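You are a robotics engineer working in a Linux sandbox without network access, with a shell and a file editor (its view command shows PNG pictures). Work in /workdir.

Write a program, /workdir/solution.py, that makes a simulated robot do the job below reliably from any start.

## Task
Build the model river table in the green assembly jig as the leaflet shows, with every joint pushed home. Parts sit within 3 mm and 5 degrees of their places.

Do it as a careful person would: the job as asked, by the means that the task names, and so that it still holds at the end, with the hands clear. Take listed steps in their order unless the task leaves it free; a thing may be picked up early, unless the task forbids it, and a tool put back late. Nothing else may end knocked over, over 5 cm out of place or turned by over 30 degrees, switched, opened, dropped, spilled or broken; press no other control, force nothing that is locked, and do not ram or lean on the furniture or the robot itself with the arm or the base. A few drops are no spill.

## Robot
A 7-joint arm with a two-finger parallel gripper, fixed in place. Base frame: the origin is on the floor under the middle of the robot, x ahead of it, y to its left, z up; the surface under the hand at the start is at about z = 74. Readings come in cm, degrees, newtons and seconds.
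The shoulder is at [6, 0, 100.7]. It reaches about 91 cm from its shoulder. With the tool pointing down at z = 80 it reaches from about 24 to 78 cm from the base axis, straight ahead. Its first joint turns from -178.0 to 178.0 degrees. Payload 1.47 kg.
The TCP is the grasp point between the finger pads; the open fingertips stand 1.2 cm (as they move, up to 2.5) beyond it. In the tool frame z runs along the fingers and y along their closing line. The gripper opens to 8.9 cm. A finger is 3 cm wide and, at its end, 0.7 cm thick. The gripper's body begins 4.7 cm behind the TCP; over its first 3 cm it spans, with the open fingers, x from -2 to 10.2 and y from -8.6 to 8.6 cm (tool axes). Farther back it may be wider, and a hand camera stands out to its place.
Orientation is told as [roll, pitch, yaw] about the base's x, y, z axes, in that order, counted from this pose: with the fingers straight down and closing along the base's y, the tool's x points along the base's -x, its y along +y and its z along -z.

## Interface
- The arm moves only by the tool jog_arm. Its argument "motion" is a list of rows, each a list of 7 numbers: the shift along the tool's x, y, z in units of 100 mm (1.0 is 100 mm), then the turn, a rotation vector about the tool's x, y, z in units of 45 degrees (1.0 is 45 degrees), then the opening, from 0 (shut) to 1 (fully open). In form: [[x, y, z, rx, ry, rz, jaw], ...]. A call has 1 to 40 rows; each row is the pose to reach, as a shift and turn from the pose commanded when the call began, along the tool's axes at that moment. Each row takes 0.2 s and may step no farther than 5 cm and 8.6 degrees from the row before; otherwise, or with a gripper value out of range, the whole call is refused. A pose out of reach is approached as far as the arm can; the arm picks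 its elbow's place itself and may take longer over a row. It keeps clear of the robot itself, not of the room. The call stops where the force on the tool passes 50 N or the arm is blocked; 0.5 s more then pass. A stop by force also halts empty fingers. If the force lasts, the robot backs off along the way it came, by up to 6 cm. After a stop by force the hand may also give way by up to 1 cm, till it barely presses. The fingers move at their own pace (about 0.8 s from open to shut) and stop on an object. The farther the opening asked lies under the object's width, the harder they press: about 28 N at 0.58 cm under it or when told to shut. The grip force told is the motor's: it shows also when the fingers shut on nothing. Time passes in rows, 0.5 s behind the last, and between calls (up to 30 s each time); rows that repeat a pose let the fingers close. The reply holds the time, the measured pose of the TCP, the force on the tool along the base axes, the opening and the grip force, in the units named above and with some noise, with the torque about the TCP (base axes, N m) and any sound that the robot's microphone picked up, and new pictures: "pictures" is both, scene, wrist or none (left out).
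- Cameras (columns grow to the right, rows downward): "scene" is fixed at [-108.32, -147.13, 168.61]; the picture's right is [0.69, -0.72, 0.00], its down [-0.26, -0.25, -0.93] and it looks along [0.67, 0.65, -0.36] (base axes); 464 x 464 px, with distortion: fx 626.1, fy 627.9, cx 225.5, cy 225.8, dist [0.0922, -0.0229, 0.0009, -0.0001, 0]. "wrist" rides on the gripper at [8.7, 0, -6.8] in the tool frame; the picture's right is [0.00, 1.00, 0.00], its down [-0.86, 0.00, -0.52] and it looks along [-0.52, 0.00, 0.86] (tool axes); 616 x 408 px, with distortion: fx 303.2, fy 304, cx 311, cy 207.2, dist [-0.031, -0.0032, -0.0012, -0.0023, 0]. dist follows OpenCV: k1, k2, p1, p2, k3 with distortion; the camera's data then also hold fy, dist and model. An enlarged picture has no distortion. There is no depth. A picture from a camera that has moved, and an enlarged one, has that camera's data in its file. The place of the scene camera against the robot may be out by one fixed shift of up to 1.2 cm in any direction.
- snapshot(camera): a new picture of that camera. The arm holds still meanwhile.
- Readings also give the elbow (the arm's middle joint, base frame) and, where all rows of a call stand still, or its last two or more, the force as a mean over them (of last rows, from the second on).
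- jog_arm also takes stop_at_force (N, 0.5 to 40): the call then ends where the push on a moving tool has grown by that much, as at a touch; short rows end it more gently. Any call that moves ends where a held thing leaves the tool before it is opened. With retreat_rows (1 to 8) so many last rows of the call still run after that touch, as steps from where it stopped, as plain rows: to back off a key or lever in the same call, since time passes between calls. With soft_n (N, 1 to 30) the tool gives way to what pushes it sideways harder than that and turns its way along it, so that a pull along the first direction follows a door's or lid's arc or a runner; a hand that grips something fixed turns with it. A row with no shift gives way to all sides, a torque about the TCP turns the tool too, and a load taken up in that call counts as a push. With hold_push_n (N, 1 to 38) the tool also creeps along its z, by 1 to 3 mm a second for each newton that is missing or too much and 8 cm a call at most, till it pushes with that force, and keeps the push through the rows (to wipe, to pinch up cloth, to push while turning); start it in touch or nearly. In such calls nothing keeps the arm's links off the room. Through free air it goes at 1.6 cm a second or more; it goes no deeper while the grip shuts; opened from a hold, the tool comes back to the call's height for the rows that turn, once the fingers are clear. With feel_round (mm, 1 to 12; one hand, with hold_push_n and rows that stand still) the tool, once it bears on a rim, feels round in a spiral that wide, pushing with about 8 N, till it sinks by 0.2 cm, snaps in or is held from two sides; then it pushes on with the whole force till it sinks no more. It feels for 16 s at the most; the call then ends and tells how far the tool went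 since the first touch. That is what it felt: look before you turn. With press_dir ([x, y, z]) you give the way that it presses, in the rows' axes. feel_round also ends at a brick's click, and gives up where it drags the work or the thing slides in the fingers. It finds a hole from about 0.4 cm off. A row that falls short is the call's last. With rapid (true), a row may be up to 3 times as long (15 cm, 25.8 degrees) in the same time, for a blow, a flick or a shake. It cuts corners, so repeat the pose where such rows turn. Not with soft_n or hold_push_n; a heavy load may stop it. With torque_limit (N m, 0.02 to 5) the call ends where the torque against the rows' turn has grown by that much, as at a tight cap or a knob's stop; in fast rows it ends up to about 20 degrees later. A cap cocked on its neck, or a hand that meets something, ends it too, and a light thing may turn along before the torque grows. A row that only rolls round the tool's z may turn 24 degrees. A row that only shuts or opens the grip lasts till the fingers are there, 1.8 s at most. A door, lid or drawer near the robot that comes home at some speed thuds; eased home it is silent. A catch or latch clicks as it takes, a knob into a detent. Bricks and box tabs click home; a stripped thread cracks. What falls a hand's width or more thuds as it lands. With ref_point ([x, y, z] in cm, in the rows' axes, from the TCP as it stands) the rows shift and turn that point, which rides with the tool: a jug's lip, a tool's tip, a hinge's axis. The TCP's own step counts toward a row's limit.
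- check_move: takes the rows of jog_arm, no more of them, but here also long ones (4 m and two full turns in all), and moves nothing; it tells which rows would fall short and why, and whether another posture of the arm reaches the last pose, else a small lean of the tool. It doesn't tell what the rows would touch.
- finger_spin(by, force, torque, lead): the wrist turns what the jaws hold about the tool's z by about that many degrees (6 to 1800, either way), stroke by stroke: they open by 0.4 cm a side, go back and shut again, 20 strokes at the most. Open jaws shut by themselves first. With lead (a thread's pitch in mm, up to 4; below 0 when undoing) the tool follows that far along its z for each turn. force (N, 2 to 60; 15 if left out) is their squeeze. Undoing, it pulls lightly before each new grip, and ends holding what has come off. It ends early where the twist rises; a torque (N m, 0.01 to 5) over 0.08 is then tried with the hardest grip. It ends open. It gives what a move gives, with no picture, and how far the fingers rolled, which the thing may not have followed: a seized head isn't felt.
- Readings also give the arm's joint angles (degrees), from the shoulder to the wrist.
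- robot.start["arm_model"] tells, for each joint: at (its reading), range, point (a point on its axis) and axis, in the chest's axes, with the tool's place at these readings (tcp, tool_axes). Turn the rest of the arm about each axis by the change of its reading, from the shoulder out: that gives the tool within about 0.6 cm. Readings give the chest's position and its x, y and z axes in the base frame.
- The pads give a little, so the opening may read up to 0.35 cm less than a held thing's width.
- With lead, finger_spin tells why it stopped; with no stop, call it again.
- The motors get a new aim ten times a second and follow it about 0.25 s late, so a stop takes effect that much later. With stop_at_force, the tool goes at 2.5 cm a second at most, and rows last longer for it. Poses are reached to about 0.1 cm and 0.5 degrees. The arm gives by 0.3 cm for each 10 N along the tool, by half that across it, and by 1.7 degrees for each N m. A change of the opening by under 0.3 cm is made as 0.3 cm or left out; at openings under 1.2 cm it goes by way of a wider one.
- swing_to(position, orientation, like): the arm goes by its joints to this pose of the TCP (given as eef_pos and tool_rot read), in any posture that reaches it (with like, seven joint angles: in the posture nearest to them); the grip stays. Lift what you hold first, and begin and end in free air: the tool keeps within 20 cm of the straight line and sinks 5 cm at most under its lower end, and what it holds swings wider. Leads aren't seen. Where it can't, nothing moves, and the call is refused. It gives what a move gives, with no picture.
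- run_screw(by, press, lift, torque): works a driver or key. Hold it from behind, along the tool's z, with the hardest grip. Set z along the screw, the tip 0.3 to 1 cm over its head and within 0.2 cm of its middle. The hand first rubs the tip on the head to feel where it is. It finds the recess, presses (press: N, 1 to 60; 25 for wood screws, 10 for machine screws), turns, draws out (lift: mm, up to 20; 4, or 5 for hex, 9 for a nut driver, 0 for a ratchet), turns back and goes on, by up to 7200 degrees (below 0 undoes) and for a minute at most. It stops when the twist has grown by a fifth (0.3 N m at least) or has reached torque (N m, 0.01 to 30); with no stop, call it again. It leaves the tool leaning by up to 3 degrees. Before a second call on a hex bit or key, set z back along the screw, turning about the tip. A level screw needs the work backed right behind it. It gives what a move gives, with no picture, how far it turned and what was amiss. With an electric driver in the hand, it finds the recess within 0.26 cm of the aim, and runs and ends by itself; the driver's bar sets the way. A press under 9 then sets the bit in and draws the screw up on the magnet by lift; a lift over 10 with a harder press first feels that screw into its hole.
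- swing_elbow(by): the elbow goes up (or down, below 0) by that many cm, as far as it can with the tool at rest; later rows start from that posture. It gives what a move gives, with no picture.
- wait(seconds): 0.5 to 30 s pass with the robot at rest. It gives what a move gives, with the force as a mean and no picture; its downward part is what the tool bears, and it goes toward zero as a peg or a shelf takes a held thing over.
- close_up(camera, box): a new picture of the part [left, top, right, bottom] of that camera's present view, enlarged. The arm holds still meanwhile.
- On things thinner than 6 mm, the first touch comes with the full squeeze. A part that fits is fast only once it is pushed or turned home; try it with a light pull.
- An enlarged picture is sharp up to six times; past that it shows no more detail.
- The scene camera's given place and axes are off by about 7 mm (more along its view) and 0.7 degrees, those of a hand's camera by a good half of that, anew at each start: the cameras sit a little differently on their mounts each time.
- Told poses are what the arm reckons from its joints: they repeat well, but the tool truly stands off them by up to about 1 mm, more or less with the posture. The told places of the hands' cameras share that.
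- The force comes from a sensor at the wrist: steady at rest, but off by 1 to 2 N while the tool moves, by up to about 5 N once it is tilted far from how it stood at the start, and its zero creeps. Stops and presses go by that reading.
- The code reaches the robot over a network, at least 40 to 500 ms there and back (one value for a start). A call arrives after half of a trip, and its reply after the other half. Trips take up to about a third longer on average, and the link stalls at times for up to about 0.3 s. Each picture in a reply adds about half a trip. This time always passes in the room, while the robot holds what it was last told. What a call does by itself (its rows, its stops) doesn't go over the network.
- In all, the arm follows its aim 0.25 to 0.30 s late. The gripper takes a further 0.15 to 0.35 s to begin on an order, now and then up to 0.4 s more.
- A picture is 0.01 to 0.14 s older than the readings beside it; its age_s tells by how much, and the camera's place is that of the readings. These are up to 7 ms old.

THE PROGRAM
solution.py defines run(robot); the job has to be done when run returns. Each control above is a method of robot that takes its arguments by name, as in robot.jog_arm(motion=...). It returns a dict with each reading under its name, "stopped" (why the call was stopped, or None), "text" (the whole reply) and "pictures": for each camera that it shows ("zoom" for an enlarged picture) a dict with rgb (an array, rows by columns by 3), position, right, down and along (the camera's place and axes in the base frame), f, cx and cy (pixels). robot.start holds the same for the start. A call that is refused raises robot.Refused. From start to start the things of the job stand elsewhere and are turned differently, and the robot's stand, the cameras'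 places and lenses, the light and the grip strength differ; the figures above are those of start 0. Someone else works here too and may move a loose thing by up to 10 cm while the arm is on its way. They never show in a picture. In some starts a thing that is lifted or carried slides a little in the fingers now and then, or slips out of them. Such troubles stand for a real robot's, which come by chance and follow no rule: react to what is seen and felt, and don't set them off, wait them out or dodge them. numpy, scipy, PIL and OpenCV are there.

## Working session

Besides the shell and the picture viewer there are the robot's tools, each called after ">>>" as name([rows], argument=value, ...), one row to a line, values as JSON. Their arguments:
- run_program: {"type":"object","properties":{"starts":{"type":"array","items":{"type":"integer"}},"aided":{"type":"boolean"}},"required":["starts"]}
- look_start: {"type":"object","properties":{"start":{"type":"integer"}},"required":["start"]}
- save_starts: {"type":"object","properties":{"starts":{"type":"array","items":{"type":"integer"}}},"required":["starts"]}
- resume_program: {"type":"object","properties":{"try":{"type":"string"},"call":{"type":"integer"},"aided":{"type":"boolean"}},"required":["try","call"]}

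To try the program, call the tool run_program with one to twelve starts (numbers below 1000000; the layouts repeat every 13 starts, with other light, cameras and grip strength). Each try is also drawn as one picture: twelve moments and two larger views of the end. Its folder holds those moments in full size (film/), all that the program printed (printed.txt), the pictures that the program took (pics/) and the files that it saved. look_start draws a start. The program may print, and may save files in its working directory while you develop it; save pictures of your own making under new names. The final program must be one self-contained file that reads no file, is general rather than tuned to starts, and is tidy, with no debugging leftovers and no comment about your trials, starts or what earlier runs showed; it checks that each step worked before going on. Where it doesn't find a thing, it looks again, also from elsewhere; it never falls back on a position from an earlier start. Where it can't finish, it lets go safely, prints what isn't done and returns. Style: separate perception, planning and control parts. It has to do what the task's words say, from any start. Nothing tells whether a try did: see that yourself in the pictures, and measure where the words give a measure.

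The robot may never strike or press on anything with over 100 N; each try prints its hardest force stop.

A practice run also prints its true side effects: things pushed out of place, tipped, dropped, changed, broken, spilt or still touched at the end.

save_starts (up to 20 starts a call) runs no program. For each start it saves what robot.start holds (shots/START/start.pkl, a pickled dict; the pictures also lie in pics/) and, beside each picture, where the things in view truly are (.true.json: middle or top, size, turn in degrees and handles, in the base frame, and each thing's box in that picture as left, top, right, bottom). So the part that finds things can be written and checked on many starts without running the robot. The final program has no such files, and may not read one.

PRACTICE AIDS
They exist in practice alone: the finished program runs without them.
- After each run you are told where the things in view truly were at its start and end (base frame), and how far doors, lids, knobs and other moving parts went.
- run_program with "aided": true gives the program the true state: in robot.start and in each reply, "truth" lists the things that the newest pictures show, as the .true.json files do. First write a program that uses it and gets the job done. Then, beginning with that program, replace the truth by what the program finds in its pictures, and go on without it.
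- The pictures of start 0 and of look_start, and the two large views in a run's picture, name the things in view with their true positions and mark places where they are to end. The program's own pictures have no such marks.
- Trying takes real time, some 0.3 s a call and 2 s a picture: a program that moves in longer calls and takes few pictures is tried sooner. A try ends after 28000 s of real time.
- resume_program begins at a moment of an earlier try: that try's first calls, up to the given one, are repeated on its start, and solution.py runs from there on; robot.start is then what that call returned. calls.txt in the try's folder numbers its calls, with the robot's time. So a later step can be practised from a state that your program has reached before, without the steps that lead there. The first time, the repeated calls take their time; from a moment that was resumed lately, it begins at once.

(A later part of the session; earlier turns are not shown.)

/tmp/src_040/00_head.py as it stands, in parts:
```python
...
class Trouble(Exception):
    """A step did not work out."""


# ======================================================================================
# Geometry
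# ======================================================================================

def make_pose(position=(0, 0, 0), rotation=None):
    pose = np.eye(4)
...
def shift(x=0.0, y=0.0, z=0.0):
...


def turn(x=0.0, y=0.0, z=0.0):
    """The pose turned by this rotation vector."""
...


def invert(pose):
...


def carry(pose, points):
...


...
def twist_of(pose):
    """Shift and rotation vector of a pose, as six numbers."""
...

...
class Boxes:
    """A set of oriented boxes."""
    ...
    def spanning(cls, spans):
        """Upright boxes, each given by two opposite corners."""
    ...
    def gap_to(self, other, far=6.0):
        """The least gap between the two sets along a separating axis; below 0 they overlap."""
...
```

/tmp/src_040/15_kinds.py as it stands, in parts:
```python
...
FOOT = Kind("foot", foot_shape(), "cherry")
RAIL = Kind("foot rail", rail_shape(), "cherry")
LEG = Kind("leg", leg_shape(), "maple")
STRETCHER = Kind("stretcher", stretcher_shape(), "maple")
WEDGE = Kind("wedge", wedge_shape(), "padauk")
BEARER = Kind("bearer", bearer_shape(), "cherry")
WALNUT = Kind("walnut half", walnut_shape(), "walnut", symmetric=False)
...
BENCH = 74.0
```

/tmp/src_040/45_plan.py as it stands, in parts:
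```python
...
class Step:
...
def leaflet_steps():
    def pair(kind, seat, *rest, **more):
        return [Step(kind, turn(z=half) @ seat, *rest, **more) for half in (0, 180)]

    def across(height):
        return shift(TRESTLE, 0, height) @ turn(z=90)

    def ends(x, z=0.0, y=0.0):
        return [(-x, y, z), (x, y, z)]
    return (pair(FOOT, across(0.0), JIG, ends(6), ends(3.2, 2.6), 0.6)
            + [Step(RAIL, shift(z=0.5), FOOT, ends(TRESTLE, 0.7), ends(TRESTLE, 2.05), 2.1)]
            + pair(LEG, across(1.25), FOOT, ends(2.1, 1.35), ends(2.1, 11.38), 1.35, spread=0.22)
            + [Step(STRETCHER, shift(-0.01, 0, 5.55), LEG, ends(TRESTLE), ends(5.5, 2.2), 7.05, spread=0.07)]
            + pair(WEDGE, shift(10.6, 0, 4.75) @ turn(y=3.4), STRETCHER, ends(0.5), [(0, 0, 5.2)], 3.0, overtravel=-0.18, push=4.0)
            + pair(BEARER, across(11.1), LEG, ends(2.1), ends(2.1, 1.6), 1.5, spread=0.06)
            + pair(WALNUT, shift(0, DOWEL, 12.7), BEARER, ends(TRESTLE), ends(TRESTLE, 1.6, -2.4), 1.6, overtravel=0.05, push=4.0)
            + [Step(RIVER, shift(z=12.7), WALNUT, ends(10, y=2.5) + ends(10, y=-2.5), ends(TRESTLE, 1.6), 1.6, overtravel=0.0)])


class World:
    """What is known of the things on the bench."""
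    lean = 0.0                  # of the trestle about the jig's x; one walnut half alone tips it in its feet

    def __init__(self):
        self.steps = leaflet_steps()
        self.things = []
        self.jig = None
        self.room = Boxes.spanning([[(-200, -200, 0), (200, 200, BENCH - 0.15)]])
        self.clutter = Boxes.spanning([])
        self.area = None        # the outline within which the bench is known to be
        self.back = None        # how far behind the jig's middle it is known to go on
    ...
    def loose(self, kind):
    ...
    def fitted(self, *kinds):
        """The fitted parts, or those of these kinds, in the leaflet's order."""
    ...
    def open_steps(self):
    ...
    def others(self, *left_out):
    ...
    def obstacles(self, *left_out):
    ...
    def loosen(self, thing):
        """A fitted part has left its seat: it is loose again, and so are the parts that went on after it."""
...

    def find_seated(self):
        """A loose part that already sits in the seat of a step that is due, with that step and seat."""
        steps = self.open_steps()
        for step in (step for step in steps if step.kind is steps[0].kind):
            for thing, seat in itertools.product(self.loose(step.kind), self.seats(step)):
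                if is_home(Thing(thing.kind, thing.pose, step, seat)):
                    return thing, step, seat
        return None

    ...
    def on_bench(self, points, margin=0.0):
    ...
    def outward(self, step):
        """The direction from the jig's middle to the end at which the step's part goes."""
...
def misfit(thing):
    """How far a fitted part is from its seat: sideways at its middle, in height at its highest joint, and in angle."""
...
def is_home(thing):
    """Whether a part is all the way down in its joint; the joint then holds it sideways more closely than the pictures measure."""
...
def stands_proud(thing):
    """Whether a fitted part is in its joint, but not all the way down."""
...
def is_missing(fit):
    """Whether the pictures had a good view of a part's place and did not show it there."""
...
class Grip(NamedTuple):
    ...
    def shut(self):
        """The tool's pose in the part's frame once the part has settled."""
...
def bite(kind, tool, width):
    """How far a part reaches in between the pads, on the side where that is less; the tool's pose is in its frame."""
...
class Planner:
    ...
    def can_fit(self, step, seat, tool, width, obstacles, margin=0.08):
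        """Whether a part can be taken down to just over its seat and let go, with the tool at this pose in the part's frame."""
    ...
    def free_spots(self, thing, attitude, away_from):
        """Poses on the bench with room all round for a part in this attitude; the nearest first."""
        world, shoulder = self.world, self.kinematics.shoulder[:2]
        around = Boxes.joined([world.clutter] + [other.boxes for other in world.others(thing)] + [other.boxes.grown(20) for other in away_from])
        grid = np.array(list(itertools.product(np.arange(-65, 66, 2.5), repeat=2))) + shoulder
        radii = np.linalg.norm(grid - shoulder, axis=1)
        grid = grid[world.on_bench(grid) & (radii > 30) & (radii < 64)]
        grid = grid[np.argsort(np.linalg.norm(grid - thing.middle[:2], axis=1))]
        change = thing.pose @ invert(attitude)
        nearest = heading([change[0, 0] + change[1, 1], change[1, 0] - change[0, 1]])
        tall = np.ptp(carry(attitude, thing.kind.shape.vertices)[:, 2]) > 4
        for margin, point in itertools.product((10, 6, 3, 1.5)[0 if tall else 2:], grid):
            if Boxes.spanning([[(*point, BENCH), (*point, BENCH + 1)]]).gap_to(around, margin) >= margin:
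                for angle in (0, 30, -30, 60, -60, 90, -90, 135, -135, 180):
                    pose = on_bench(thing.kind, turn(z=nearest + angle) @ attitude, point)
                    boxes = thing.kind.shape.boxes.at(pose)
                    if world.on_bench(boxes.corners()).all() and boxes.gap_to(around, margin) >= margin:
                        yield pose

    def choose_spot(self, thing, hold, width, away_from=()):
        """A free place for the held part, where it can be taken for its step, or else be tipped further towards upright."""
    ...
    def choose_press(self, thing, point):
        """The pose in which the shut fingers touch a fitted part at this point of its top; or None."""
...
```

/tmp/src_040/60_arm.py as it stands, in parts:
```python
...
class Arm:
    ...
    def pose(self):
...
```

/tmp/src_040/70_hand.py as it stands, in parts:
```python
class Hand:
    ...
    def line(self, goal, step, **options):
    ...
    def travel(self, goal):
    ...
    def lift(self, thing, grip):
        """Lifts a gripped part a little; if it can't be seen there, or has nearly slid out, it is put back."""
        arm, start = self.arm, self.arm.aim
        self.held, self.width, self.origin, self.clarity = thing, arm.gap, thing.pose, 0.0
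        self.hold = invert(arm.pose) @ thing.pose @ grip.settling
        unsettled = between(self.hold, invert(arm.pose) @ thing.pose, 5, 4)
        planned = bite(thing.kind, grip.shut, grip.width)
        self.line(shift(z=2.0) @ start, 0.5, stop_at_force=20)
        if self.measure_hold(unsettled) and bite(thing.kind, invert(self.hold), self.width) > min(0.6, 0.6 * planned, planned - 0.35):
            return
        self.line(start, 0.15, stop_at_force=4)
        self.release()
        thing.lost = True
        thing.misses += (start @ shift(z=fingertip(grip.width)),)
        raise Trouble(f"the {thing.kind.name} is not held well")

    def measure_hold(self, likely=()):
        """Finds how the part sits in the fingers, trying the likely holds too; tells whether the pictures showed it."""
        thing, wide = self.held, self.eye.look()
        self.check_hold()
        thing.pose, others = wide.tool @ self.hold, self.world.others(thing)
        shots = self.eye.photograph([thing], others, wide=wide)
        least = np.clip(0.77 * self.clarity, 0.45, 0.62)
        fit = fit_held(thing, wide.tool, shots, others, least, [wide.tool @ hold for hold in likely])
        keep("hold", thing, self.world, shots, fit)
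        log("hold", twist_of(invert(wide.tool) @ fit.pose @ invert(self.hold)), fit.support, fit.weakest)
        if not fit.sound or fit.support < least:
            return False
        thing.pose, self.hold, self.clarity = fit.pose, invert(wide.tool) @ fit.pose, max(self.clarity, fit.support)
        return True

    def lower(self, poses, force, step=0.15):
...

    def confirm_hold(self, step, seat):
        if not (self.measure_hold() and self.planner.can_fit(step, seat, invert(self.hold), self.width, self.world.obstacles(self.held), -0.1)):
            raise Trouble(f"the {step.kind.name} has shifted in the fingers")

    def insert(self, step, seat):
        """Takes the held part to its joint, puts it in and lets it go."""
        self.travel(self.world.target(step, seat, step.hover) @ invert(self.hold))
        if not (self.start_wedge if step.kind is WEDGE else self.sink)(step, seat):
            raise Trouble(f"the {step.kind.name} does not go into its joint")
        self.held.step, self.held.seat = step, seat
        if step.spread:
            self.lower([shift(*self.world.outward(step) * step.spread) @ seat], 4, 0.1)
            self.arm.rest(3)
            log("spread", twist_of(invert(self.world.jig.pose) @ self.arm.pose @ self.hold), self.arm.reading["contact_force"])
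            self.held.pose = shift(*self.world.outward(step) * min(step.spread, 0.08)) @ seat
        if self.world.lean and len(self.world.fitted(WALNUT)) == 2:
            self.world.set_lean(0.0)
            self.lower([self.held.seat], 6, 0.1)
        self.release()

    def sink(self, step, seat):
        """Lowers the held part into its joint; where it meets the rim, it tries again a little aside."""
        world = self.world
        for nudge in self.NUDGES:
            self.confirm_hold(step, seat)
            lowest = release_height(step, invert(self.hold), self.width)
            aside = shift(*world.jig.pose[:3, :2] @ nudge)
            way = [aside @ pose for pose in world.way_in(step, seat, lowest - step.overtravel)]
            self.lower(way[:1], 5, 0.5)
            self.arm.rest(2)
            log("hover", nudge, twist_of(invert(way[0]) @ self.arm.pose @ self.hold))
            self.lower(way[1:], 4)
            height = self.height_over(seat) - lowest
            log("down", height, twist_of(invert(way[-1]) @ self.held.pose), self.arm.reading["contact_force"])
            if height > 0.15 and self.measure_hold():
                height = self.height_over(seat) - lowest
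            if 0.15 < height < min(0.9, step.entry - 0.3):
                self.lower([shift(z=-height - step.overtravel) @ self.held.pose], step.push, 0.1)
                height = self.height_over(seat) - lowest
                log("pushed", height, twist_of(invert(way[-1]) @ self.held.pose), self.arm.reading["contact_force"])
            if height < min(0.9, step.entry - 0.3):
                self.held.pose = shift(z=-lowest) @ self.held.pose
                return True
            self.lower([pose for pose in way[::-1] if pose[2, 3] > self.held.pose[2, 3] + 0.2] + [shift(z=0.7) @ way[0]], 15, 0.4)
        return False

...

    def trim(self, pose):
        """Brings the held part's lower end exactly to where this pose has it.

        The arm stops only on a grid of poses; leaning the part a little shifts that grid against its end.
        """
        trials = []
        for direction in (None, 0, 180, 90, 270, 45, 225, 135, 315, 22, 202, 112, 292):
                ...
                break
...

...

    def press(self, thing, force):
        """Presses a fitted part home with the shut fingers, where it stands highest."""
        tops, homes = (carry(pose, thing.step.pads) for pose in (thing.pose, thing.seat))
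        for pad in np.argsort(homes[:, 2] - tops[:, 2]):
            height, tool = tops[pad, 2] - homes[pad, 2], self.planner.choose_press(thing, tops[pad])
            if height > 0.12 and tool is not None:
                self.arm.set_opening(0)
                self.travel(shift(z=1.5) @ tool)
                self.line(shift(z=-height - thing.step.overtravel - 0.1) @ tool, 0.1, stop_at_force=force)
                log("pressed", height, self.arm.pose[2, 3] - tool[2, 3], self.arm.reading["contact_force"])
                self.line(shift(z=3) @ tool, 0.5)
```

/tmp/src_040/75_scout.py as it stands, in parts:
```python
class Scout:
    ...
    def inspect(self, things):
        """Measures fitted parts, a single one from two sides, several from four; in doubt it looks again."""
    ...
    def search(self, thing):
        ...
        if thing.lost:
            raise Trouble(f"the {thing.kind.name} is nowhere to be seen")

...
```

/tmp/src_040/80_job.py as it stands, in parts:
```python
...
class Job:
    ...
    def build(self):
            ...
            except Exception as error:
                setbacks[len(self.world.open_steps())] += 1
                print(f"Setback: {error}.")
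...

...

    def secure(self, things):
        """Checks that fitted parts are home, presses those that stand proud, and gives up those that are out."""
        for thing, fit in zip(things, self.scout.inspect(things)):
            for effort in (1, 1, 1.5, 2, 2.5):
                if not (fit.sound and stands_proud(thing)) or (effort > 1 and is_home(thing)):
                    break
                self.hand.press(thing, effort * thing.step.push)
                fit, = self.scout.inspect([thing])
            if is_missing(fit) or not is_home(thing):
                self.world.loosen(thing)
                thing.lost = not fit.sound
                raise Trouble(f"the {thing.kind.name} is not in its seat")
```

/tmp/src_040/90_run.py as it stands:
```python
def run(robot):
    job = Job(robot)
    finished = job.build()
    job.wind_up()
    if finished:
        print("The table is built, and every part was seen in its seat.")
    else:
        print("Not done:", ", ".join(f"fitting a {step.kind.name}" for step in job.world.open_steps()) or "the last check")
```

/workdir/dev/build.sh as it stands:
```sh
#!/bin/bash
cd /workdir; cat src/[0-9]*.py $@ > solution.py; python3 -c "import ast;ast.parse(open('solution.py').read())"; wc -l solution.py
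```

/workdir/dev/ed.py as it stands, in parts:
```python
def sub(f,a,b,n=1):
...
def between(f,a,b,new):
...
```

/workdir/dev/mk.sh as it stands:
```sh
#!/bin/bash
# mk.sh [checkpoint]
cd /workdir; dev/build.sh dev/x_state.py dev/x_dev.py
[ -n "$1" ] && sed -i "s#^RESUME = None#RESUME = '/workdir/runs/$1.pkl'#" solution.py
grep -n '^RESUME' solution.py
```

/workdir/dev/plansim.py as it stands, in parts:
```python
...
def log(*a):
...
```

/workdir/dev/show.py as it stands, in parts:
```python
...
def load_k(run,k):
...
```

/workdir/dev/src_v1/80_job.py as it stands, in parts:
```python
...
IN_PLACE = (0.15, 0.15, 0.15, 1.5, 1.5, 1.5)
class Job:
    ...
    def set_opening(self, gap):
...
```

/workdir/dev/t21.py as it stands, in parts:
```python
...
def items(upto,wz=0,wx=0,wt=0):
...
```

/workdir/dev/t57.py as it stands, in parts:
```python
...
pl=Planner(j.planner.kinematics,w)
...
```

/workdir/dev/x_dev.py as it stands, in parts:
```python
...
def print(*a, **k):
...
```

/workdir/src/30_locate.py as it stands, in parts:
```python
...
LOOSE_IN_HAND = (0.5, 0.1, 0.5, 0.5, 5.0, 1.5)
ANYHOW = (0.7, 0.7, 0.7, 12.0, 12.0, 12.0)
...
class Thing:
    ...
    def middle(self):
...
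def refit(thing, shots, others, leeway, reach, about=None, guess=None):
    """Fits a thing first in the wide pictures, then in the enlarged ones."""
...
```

View /workdir/dev/a.png

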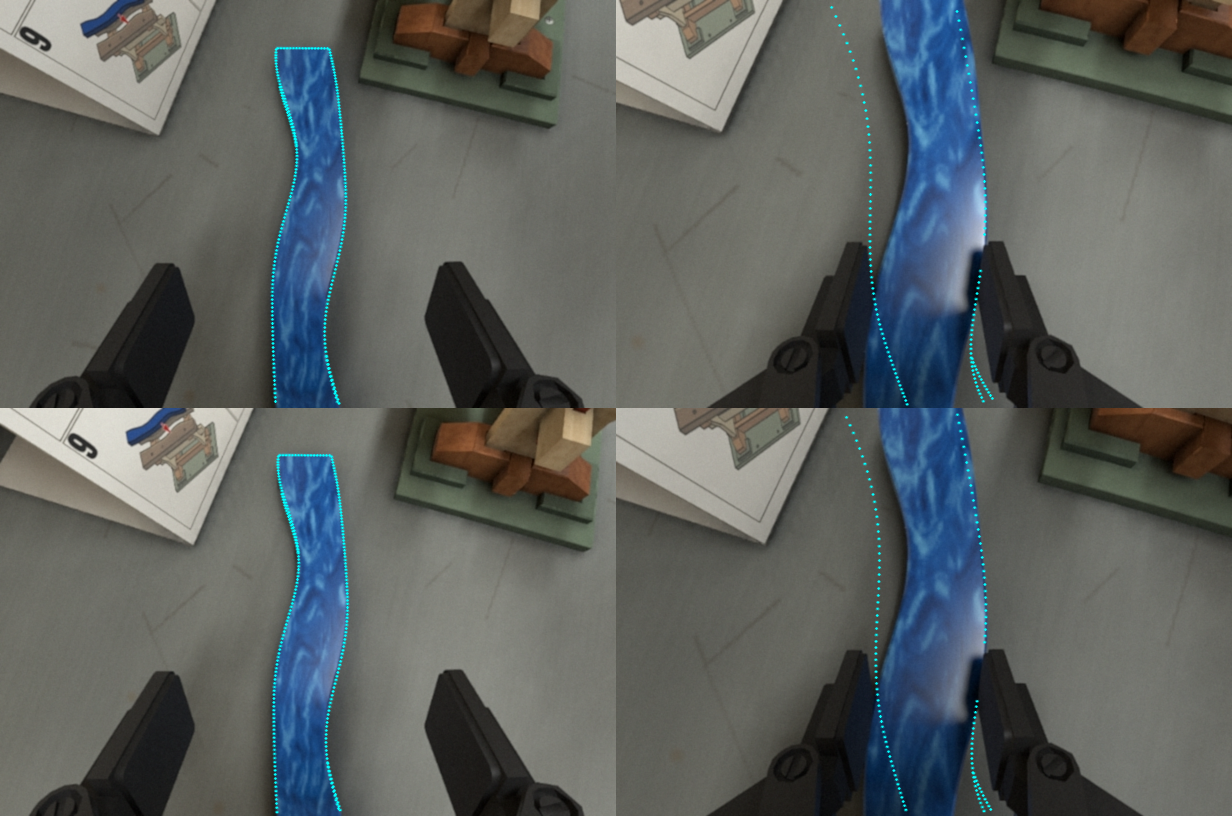

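```bash
cd /workdir; cat > dev/th3.py <<'E'
from show import *
for run,k in (('039_start48',126),('039_start48',132),('039_start48',136)):
    d=load_k(run,k); t=d['thing']; shots=d['shots']; tool=shots[0].tool; oth=d['world'].others(t)
    about=invert(t.pose)@tool
    for y in (-12,-6,0,6,12):
        for nm,g in (('toolz',tool@turn(z=y)@invert(about)),('partz',t.pose@turn(z=y))):
            f=refit(t,shots,oth,LOOSE_IN_HAND,0.6,about,g); f2=refit(t,shots,oth,ANYHOW,0.9,None,g)
            print(k,nm,y,round(f.support,2),round(f.weakest,2),'|',round(f2.support,2),round(f2.weakest,2),twist_of(invert(t.pose)@f2.pose))
E
cd dev; python3 th3.py
```

```text
126 toolz -12 0.12 0.01 | 0.12 0.02 [ -0.318   0.338   0.014 -10.945   0.86  -11.365]
126 partz -12 0.1 0.01 | 0.12 0.01 [ 0.295 -0.042 -0.437  4.477 -5.788 -9.192]
126 toolz -6 0.13 0.01 | 0.2 0.03 [  0.162   0.832  -0.204  17.776 -11.863   0.815]
126 partz -6 0.11 0.02 | 0.11 0.01 [ -0.461   0.402   0.145   3.736  -3.141 -11.254]
126 toolz 0 0.16 0.01 | 0.21 0.04 [  0.389   0.719   0.182  -6.033 -17.267  -0.289]
126 partz 0 0.16 0.01 | 0.21 0.04 [  0.389   0.719   0.182  -6.033 -17.267  -0.289]
126 toolz 6 0.2 0.04 | 0.31 0.08 [-0.132 -0.079  0.73   2.002 -9.753 10.112]
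126 partz 6 0.27 0.13 | 0.95 0.43 [ 0.007  0.051 -0.022 -7.395 -2.156 12.25 ]
126 toolz 12 0.34 0.03 | 0.9 0.79 [-0.076  0.057  0.109 -0.224  0.03  12.326]
126 partz 12 0.9 0.79 | 0.92 0.7 [-0.013  0.061  0.049 -4.398 -1.091 12.258]
132 toolz -12 0.15 0.03 | 0.16 0.02 [ -0.403   0.384   0.378   0.252  -0.56  -12.17 ]
132 partz -12 0.15 0.03 | 0.15 0.0 [ -0.36    0.37    0.201   0.491  -2.856 -11.056]
132 toolz -6 0.13 0.06 | 0.2 0.01 [ 0.172  0.451 -0.071 -0.99   0.392 -4.916]
132 partz -6 0.11 0.02 | 0.15 0.02 [  0.199  -0.025   0.325  -0.337  -1.605 -10.278]
132 toolz 0 0.12 0.01 | 0.19 0.07 [  1.466   0.954  -0.223   7.486 -21.384   2.824]
132 partz 0 0.12 0.01 | 0.19 0.07 [  1.466   0.954  -0.223   7.486 -21.384   2.824]
132 toolz 6 0.22 0.11 | 0.41 0.03 [  0.326   0.085   0.68   11.571 -10.617  11.889]
132 partz 6 0.37 0.21 | 0.93 0.84 [ 0.042  0.015  0.036 -4.332 -1.368 12.337]
132 toolz 12 0.35 0.16 | 0.93 0.84 [ 0.042  0.016  0.04  -4.183 -1.321 12.339]
132 partz 12 0.87 0.75 | 0.93 0.84 [ 0.041  0.015  0.037 -4.332 -1.368 12.338]
136 toolz -12 0.12 0.03 | 0.14 0.0 [  0.372  -0.323   0.008   5.985   5.529 -12.198]
136 partz -12 0.14 0.02 | 0.11 0.01 [ -0.141  -0.572   0.063  -0.653   2.62  -12.879]
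136 toolz -6 0.18 0.09 | 0.18 0.02 [-0.112 -0.695 -0.09   4.76  12.547 -2.182]
136 partz -6 0.15 0.02 | 0.12 0.01 [ 0.001 -0.344  0.077  1.668  1.399 -9.317]
136 toolz 0 0.11 0.01 | 0.19 0.04 [-1.164 -0.791  0.082 -5.958 19.81   1.384]
136 partz 0 0.11 0.01 | 0.19 0.04 [-1.164 -0.791  0.082 -5.958 19.81   1.384]
136 toolz 6 0.21 0.1 | 0.35 0.03 [ 0.032  0.044  0.47  -7.773 11.481 10.287]
136 partz 6 0.25 0.01 | 0.91 0.79 [ 0.02   0.018  0.068  3.825  0.937 12.25 ]
136 toolz 12 0.75 0.4 | 0.94 0.87 [ 0.073  0.023  0.12   0.303  0.049 12.31 ]
136 partz 12 0.92 0.86 | 0.91 0.79 [ 0.019  0.018  0.069  3.809  0.926 12.249]
```

```bash
cd /workdir; python3 - <<'E'
import sys; sys.path.insert(0,'dev')
from ed import *
sub('src/70_hand.py','''        unsettled = between(self.hold, invert(arm.pose) @ thing.pose, 5, 4)
        planned = bite(thing.kind, grip.shut, grip.width)
''','''        planned, pivot = bite(thing.kind, grip.shut, grip.width), shift(*grip.shut[:3, 3])
        likely = (between(self.hold, invert(arm.pose) @ thing.pose, 5, 4)
                  + [self.hold @ pivot @ turn(z=angle) @ invert(pivot) for angle in (-12, -6, 6, 12)])
''')
sub('src/70_hand.py','self.measure_hold(unsettled)','self.measure_hold(likely)')
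# B
sub('src/45_plan.py','''        grid = np.array(list(itertools.product(np.arange(-65, 66, 2.5), repeat=2))) + shoulder
        radii = np.linalg.norm(grid - shoulder, axis=1)
        grid = grid[world.on_bench(grid) & (radii > 30) & (radii < 64)]
        grid = grid[np.argsort(np.linalg.norm(grid - thing.middle[:2], axis=1))]
''','''        grid = np.array(list(itertools.product(np.arange(-70, 71, 2.5), repeat=2))) + shoulder
        grid = grid[world.on_bench(grid) & (np.linalg.norm(grid - shoulder, axis=1) > 30)]
        grid = grid[np.argsort(np.linalg.norm(grid - thing.middle[:2], axis=1))]
''')
sub('src/45_plan.py','''        for margin, point in itertools.product((10, 6, 3, 1.5)[0 if tall else 2:], grid):
            if Boxes.spanning([[(*point, BENCH), (*point, BENCH + 1)]]).gap_to(around, margin) >= margin:
''','''        for (margin, reach), point in itertools.product(((10, 64), (6, 64), (3, 64), (1.5, 64), (0.6, 70))[0 if tall else 2:], grid):
            spot = Boxes.spanning([[(*point, BENCH), (*point, BENCH + 1)]])
            if np.linalg.norm(point - shoulder) < reach and spot.gap_to(around, margin) >= margin:
''')
E
cd dev; cat >> t57.py <<'E'
t0=time.time(); print(pl.choose_spot(t,hold,width), time.time()-t0)
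E
python3 t57.py
```

```text
[  0.005  -1.962   2.775 -72.488  72.867  67.006] [ 0.003  0.997 -0.081] 0.8880278112891142
1 [ 0. -1.  0.] 0.27885471242912274
270 6
[[-0.999  0.     0.04  70.762]
 [-0.04  -0.    -0.999 15.675]
 [ 0.    -1.     0.    74.6  ]
 [ 0.     0.     0.     1.   ]] 1.8802886009216309
```

```bash
cd /workdir; python3 - <<'E'
import sys; sys.path.insert(0,'dev')
from ed import *
# E
sub('src/00_head.py','''    """A step did not work out."""
''','''    """A step did not work out."""
    weight = 1                  # how many setbacks it counts for


class Impasse(Trouble):
    """A step did not work out, and is not likely to at another try."""
    weight = 4
''')
sub('src/75_scout.py','''raise Trouble(f"the {thing.kind.name} is nowhere to be seen")''','''raise Impasse(f"the {thing.kind.name} is nowhere to be seen")''')
sub('src/80_job.py','''setbacks[len(self.world.open_steps())] += 1''','''setbacks[len(self.world.open_steps())] += getattr(error, "weight", 1)''')
# C
sub('src/45_plan.py','''    lean = 0.0                  # of the trestle about the jig's x; one walnut half alone tips it in its feet
''','''    BEARS = {FOOT: RAIL, RAIL: LEG, LEG: STRETCHER, STRETCHER: WEDGE, BEARER: WALNUT}
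    lean = 0.0                  # of the trestle about the jig's x; one walnut half alone tips it in its feet
''')
sub('src/45_plan.py','''    def find_seated(self):''','''    def is_pinned(self, thing):
        """Whether all the parts that rest on a fitted one are home, which they couldn't be if it weren't."""
        kind = self.BEARS.get(thing.kind)
        return kind is not None and not self.loose(kind) and all(is_home(other) or self.is_pinned(other) for other in self.fitted(kind))

    def find_seated(self):''')
between('src/80_job.py','    def secure(self, things):',None,'''    def secure(self, things):
        """Checks that fitted parts are home, presses those that stand proud, and gives up those that are out."""
        world, before = self.world, [thing.pose for thing in things]
        for thing, pose, fit in zip(things, before, self.scout.inspect(things)):
            if world.is_pinned(thing) and not is_missing(fit):
                thing.pose = thing.pose if is_home(thing) else pose
                continue
            if thing.kind is WEDGE and world.loose(WEDGE) and fit.sound and stands_proud(thing) and misfit(thing)[1] < 1:
                continue        # it sinks as its fellow goes in, and is pressed after that
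            for effort in (1, 1, 1.5, 2, 2.5):
                due = fit.sound and stands_proud(thing) and (effort == 1 or not is_home(thing))
                if not (due and self.hand.press(thing, effort * thing.step.push)):
                    break
                fit, = self.scout.inspect([thing])
            if is_missing(fit) or not is_home(thing):
                world.loosen(thing)
                thing.lost = not fit.sound
                raise Trouble(f"the {thing.kind.name} is not in its seat")


''')
between('src/70_hand.py','    def press(self, thing, force):',None,'''    def press(self, thing, force):
        """Presses a fitted part home with the shut fingers, where it stands highest; tells whether they could get at it."""
        tops, homes = (carry(pose, thing.step.pads) for pose in (thing.pose, thing.seat))
        pressed = False
        for pad in np.argsort(homes[:, 2] - tops[:, 2]):
            height, tool = tops[pad, 2] - homes[pad, 2], self.planner.choose_press(thing, tops[pad])
            if height > 0.12 and tool is not None:
                self.arm.set_opening(0)
                self.travel(shift(z=1.5) @ tool)
                self.line(shift(z=-height - thing.step.overtravel - 0.1) @ tool, 0.1, stop_at_force=force)
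                log("pressed", height, self.arm.pose[2, 3] - tool[2, 3], self.arm.reading["contact_force"])
                self.line(shift(z=3) @ tool, 0.5)
                pressed = True
        return pressed


''')
# D
sub('src/45_plan.py','STRETCHER, ends(0.5), [(0, 0, 5.2)]','STRETCHER, ends(0.5, 3.0), [(0, 0, 5.2)]')
sub('src/70_hand.py','''trying the likely holds too; tells whether the pictures showed it."""''','''trying the likely holds too; gives the pictures if they showed it."""''')
sub('src/70_hand.py','''        if not fit.sound or fit.support < least:
            return False
''','''        if not fit.sound or fit.support < least:
            return None
''')
sub('src/70_hand.py','''max(self.clarity, fit.support)
        return True
''','''max(self.clarity, fit.support)
        return shots
''')
between('src/70_hand.py','    def confirm_hold','    def insert','''    def confirm_hold(self, step, seat):
        """Measures the hold over the joint and checks that the part can still be fitted with it; gives the pictures."""
        shots = self.measure_hold()
        if not (shots and self.planner.can_fit(step, seat, invert(self.hold), self.width, self.world.obstacles(self.held), -0.1)):
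            raise Trouble(f"the {step.kind.name} has shifted in the fingers")
        return shots

''')
sub('src/70_hand.py','''            self.confirm_hold(step, seat)
            aside = world.outward(step) * outward + world.jig.pose[:3, 1] * sideways
''','''            slot = self.slot_offset(seat, self.confirm_hold(step, seat))
            aside = world.outward(step) * outward + world.jig.pose[:3, 1] * (slot + sideways)
''')
sub('src/70_hand.py','''    def trim(self, pose):''','''    def slot_offset(self, seat, shots):
        """How far sideways the pictures of a held wedge show its slot from where it was measured."""
        stretcher, = self.world.fitted(STRETCHER)
        fit, slot = refit(stretcher, shots, self.world.others(stretcher), IN_PLACE, 0.4), carry(seat, (0, 0, 3))
        log("slot", carry(fit.pose @ invert(stretcher.pose), slot) - slot, fit.support, fit.weakest)
        return (carry(fit.pose @ invert(stretcher.pose), slot) - slot) @ self.world.jig.pose[:3, 1] * (fit.support > 0.6)

    def trim(self, pose):''')
E
tail -c 300 src/70_hand.py | cat -A | tail -5; tail -c 200 src/80_job.py | cat -A | tail -4; head -3 src/90_run.py | cat -A; cat dev/plansim.py | head -60
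```

```text
                self.line(shift(z=3) @ tool, 0.5)$
                pressed = True$
        return pressed$
$
$
                thing.lost = not fit.sound$
                raise Trouble(f"the {thing.kind.name} is not in its seat")$
$
$
def run(robot):$
    job = Job(robot)$
    finished = job.build()$
# planning-only simulation of the job
from lib import *
import traceback
VERB=False
def log(*a):
    if VERB and (str(a[0]).startswith('====') or a[0] in('spot','clasp')): print('  ',*a)
def keep(*a): pass
def checkpoint(j): pass
import lib
lib.log=log; lib.keep=keep; lib.checkpoint=checkpoint
class FArm(Arm):
    def __init__(s,k): s.kinematics=k; s.aim=shift(45,-10,110)@turn(z=90)@FINGERS_DOWN; s.opening=FULL_GAP; s.reading={'time_s':0,'gripper_force':0,'contact_force':0}; s.w=0; s.bad=0
    pose=property(lambda s:s.aim)
    gap=property(lambda s:max(s.opening,s.w))
    def send(s,poses,**o):
        for p in poses[-1:]:
            if s.kinematics.posture(p) is None: s.bad+=1; print('   UNREACHABLE',twist_of(p))
        s.aim=poses[-1]; return True
    def swing(s,g): s.aim=g; return True
    def raise_elbow(s,a): return True
class FEye:
    def look(s): return None
    def photograph(s,*a,**k): return []
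class FHand(Hand):
    def measure_hold(s,likely=()): return True
    def take(s,thing,grip,opening): s.arm.w=0; so=s.arm.set_opening; s.arm.set_opening=lambda g:(setattr(s.arm,'w',grip.width if g==0 else 0),so(g)); Hand.take(s,thing,grip,opening); del s.arm.set_opening
    def drag(s,thing,tool,way):
        s.arm.set_opening(0); s.travel(shift(z=1.5)@tool); s.arm.aim=shift(z=3)@way@tool; thing.pose=way@thing.pose
        f=squared(thing.kind,thing.pose,2,30)
        if f is not None and thing.kind.shape.boxes.at(f).gap_to(Boxes.joined(x.boxes for x in s.world.others(thing)))>0: thing.pose=f
        s.drags=getattr(s,'drags',0)+1
    def release(s): s.arm.w=0; return Hand.release(s)
    def start_wedge(s,step,seat):
        Hand.start_wedge(s,step,seat); return True
def okfit(thing,*a,**k): return Fit(thing.pose if thing.seat is None else thing.seat,1,1,100,np.zeros(6))
lib.refit=okfit; lib.fit_loose=okfit; lib.fit_in_place=okfit
class FScout(Scout):
    def search(s,thing): thing.lost=False
    def measure_lean(s,shots):
        w=s.world
        w.set_lean((-4 if w.fitted(WALNUT)[0].step.seat[1,3]>0 else 4) if len(w.fitted(WALNUT))==1 else 0)
def job(s):
    w,pl=true_world(s); j=Job.__new__(Job); j.world=w; j.planner=pl; j.hand=FHand(FArm(pl.kinematics),FEye(),pl); j.scout=FScout(j.hand); j.review_due=False; j.SETBACKS=1
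    return j
if __name__=='__main__':
    for s in map(int,sys.argv[1:]):
        t=time.time(); j=job(s); r=j.build()
        print(s,r,[(x.kind.name,x.moves) for x in j.world.things if x.moves],round(time.time()-t),flush=True)
```

```bash
cd /workdir; grep -n -B12 -A2 "stretcher is not in its seat" runs/040_start50/log.txt | cut -c1-170 | head -50; python3 - <<'E'
import glob,re,collections,numpy as np
D=collections.defaultdict(list)
for r in sorted(glob.glob('/workdir/runs/03[89]_*')+glob.glob('/workdir/runs/040_*')):
    L=open(r+'/log.txt').read()
    if '==== step 12' not in L: continue
    L=L[L.rindex('==== step 12'):]
    for n,s,w,seen in re.findall(r'inspect ([a-z ]+) \[.*?\] ([\d.]+) ([\d.-]+) ([\d.]+)',L):
        D[n].append((float(s),float(w),float(seen)))
for n,v in D.items():
    v=np.array(v); print(n,len(v),np.percentile(v[:,0],[0,5,25,50]).round(2),np.percentile(v[:,1],[0,5,25,50]).round(2),np.percentile(v[:,2],[0,50]).round())
E
```

```text
461-[k170] inspect bearer [ 0.13 -0.08 -0.08 -0.22 -0.07 -0.12] 0.57 0.3 47.0 0.04
462-[k171] inspect walnut half [ 0.16 -0.05  0.02 -1.12 -0.42  0.29] 0.7 0.44 298.75 0.02
463-[k172] inspect walnut half [ 0.07 -0.12 -0.05 -0.73 -0.05 -0.03] 0.54 0.36 276.25 0.01
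464-[k173] inspect river [ 0.4   0.1   0.06 -0.01 -0.12 -0.26] 0.77 0.54 213.25 0.03
465-doubt foot [-0.02  0.04 -0.    0.21  1.15 -0.74] 0.77 0.57 9.0 [0.04 0.06 0.13 1.31 1.18 0.7 ]
466-[k174] inspect foot [-0.25 -0.04 -0.26  0.45  0.62 -0.56] 0.58 0.22 117.2 0.02
467-doubt stretcher [-0.18 -0.68  6.89 -7.89 -2.45  3.25] 0.4 0.1 98.0 [0.05 0.05 0.06 0.79 0.45 0.39]
468-[k175] inspect stretcher [ 0.11 -0.44  0.23  0.52 -0.73 -2.07] 0.54 0.28 172.2 0.04
469-doubt stretcher [-0.55 -0.5   6.71 -4.85  4.57 -4.1 ] 0.37 0.06 70.0 [0.06 0.09 0.1  0.9  0.79 0.63]
470-[k176] inspect stretcher [ 0.15 -0.6   0.27  0.31 -0.67 -1.97] 0.48 0.16 164.8 0.04
471-doubt stretcher [-0.44  0.29  7.15 -6.19  1.83  1.28] 0.37 0.08 96.4 [0.05 0.07 0.08 0.89 0.52 0.42]
472-[k177] inspect stretcher [ 0.15 -0.68  0.33  0.23 -0.82 -2.35] 0.46 0.11 167.2 0.04
473:Setback: the stretcher is not in its seat.
474-[c2040]
475-loose walnut half 0.76 0.57 462.0 0.07
river 56 [0.74 0.76 0.85 0.91] [0.38 0.49 0.58 0.73] [ 96. 138.]
foot 61 [0.48 0.62 0.73 0.77] [0.17 0.42 0.56 0.66] [44. 84.]
foot rail 30 [0.51 0.55 0.68 0.75] [0.26 0.3  0.37 0.42] [40. 82.]
leg 60 [0.66 0.71 0.74 0.77] [0.4  0.47 0.56 0.58] [ 23. 107.]
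stretcher 33 [0.46 0.52 0.87 0.95] [0.11 0.18 0.56 0.69] [15. 20.]
wedge 59 [0.52 0.63 0.71 0.75] [0.25 0.28 0.44 0.52] [19. 25.]
bearer 58 [0.46 0.54 0.56 0.6 ] [0.19 0.26 0.34 0.42] [19. 52.]
walnut half 58 [0.52 0.65 0.71 0.76] [0.34 0.43 0.49 0.59] [227. 280.]
```

```bash
cd /workdir; dev/mk.sh; cd dev; (time python3 plansim.py 13 14 15 16 17 18 19) > /tmp/p1.txt 2>&1 & (cd /workdir/dev; time python3 plansim.py 20 21 22 23 24 25) > /tmp/p2.txt 2>&1; wait; cat /tmp/p1.txt /tmp/p2.txt
```

```text
2602 solution.py
2589:RESUME = None
Traceback (most recent call last):
  File "/workdir/dev/plansim.py", line 47, in <module>
    t=time.time(); j=job(s); r=j.build()
                     ~~~^^^
  File "/workdir/dev/plansim.py", line 43, in job
    w,pl=true_world(s); j=Job.__new__(Job); j.world=w; j.planner=pl; j.hand=FHand(FArm(pl.kinematics),FEye(),pl); j.scout=FScout(j.hand); j.review_due=False; j.SETBACKS=1
         ~~~~~~~~~~^^^
  File "/workdir/dev/lib.py", line 66, in true_world
    w,pl=load_world(s); tr=survey_shots(s)[1]; ds=[]
         ~~~~~~~~~~^^^
  File "/workdir/dev/lib.py", line 46, in load_world
    w=World(); w.things=[Thing(KINDS[n],p) for n,p in pickle.load(open(f'/workdir/dev/world{s}.pkl','rb'))]
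                                                                  ~~~~^^^^^^^^^^^^^^^^^^^^^^^^^^^^^^^^^^^
FileNotFoundError: [Errno 2] No such file or directory: '/workdir/dev/world13.pkl'

real	0m1.031s
user	0m0.920s
sys	0m0.096s
Traceback (most recent call last):
  File "/workdir/dev/plansim.py", line 47, in <module>
    t=time.time(); j=job(s); r=j.build()
                     ~~~^^^
  File "/workdir/dev/plansim.py", line 43, in job
    w,pl=true_world(s); j=Job.__new__(Job); j.world=w; j.planner=pl; j.hand=FHand(FArm(pl.kinematics),FEye(),pl); j.scout=FScout(j.hand); j.review_due=False; j.SETBACKS=1
         ~~~~~~~~~~^^^
  File "/workdir/dev/lib.py", line 66, in true_world
    w,pl=load_world(s); tr=survey_shots(s)[1]; ds=[]
         ~~~~~~~~~~^^^
  File "/workdir/dev/lib.py", line 46, in load_world
    w=World(); w.things=[Thing(KINDS[n],p) for n,p in pickle.load(open(f'/workdir/dev/world{s}.pkl','rb'))]
                                                                  ~~~~^^^^^^^^^^^^^^^^^^^^^^^^^^^^^^^^^^^
FileNotFoundError: [Errno 2] No such file or directory: '/workdir/dev/world20.pkl'

real	0m1.064s
user	0m0.993s
sys	0m0.050s
```

```bash
cd /workdir/dev; ls world*.pkl; (time python3 plansim.py 0 1 2 3 4 5 6) > /tmp/p1.txt 2>&1 & (cd /workdir/dev; time python3 plansim.py 7 8 9 10 11 12) > /tmp/p2.txt 2>&1; wait; cat /tmp/p1.txt /tmp/p2.txt
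```

```text
world0.pkl
world1.pkl
world10.pkl
world11.pkl
world2.pkl
world3.pkl
world4.pkl
world5.pkl
world6.pkl
world7.pkl
world8.pkl
world9.pkl
0 True [] 12
1 True [] 13
2 True [] 13
3 True [('walnut half', 1)] 16
4 True [('bearer', 1), ('bearer', 1), ('walnut half', 1)] 24
5 True [('foot', 1), ('leg', 1), ('leg', 1)] 91
6 True [] 12

real	3m1.579s
user	3m0.516s
sys	0m0.128s
7 True [] 12
8 True [] 11
9 True [] 11
10 True [('bearer', 1)] 22
11 True [] 13
12 True [('foot', 1)] 15

real	1m24.875s
user	1m24.038s
sys	0m0.118s
```

```bash
cd /workdir; df -h . | tail -1; du -sh runs | tail -1; dev/mk.sh; grep -c "DROP" solution.py; tail -5 solution.py
```

```text
/dev/vda        252G   34G   49G  41% /
32G	runs
2602 solution.py
2589:RESUME = None
0
            Job = _Job
            return job
    _Job.SETBACKS = 4
    _run(robot)
    import resource; print('cpu', round(time.process_time()), 'MB', resource.getrusage(0).ru_maxrss//1024)
```

```bash
cd /workdir; sed -i 's/_Job.SETBACKS = 4/_Job.SETBACKS = 7/' dev/x_dev.py; dev/mk.sh
```

```text
2602 solution.py
2589:RESUME = None
```

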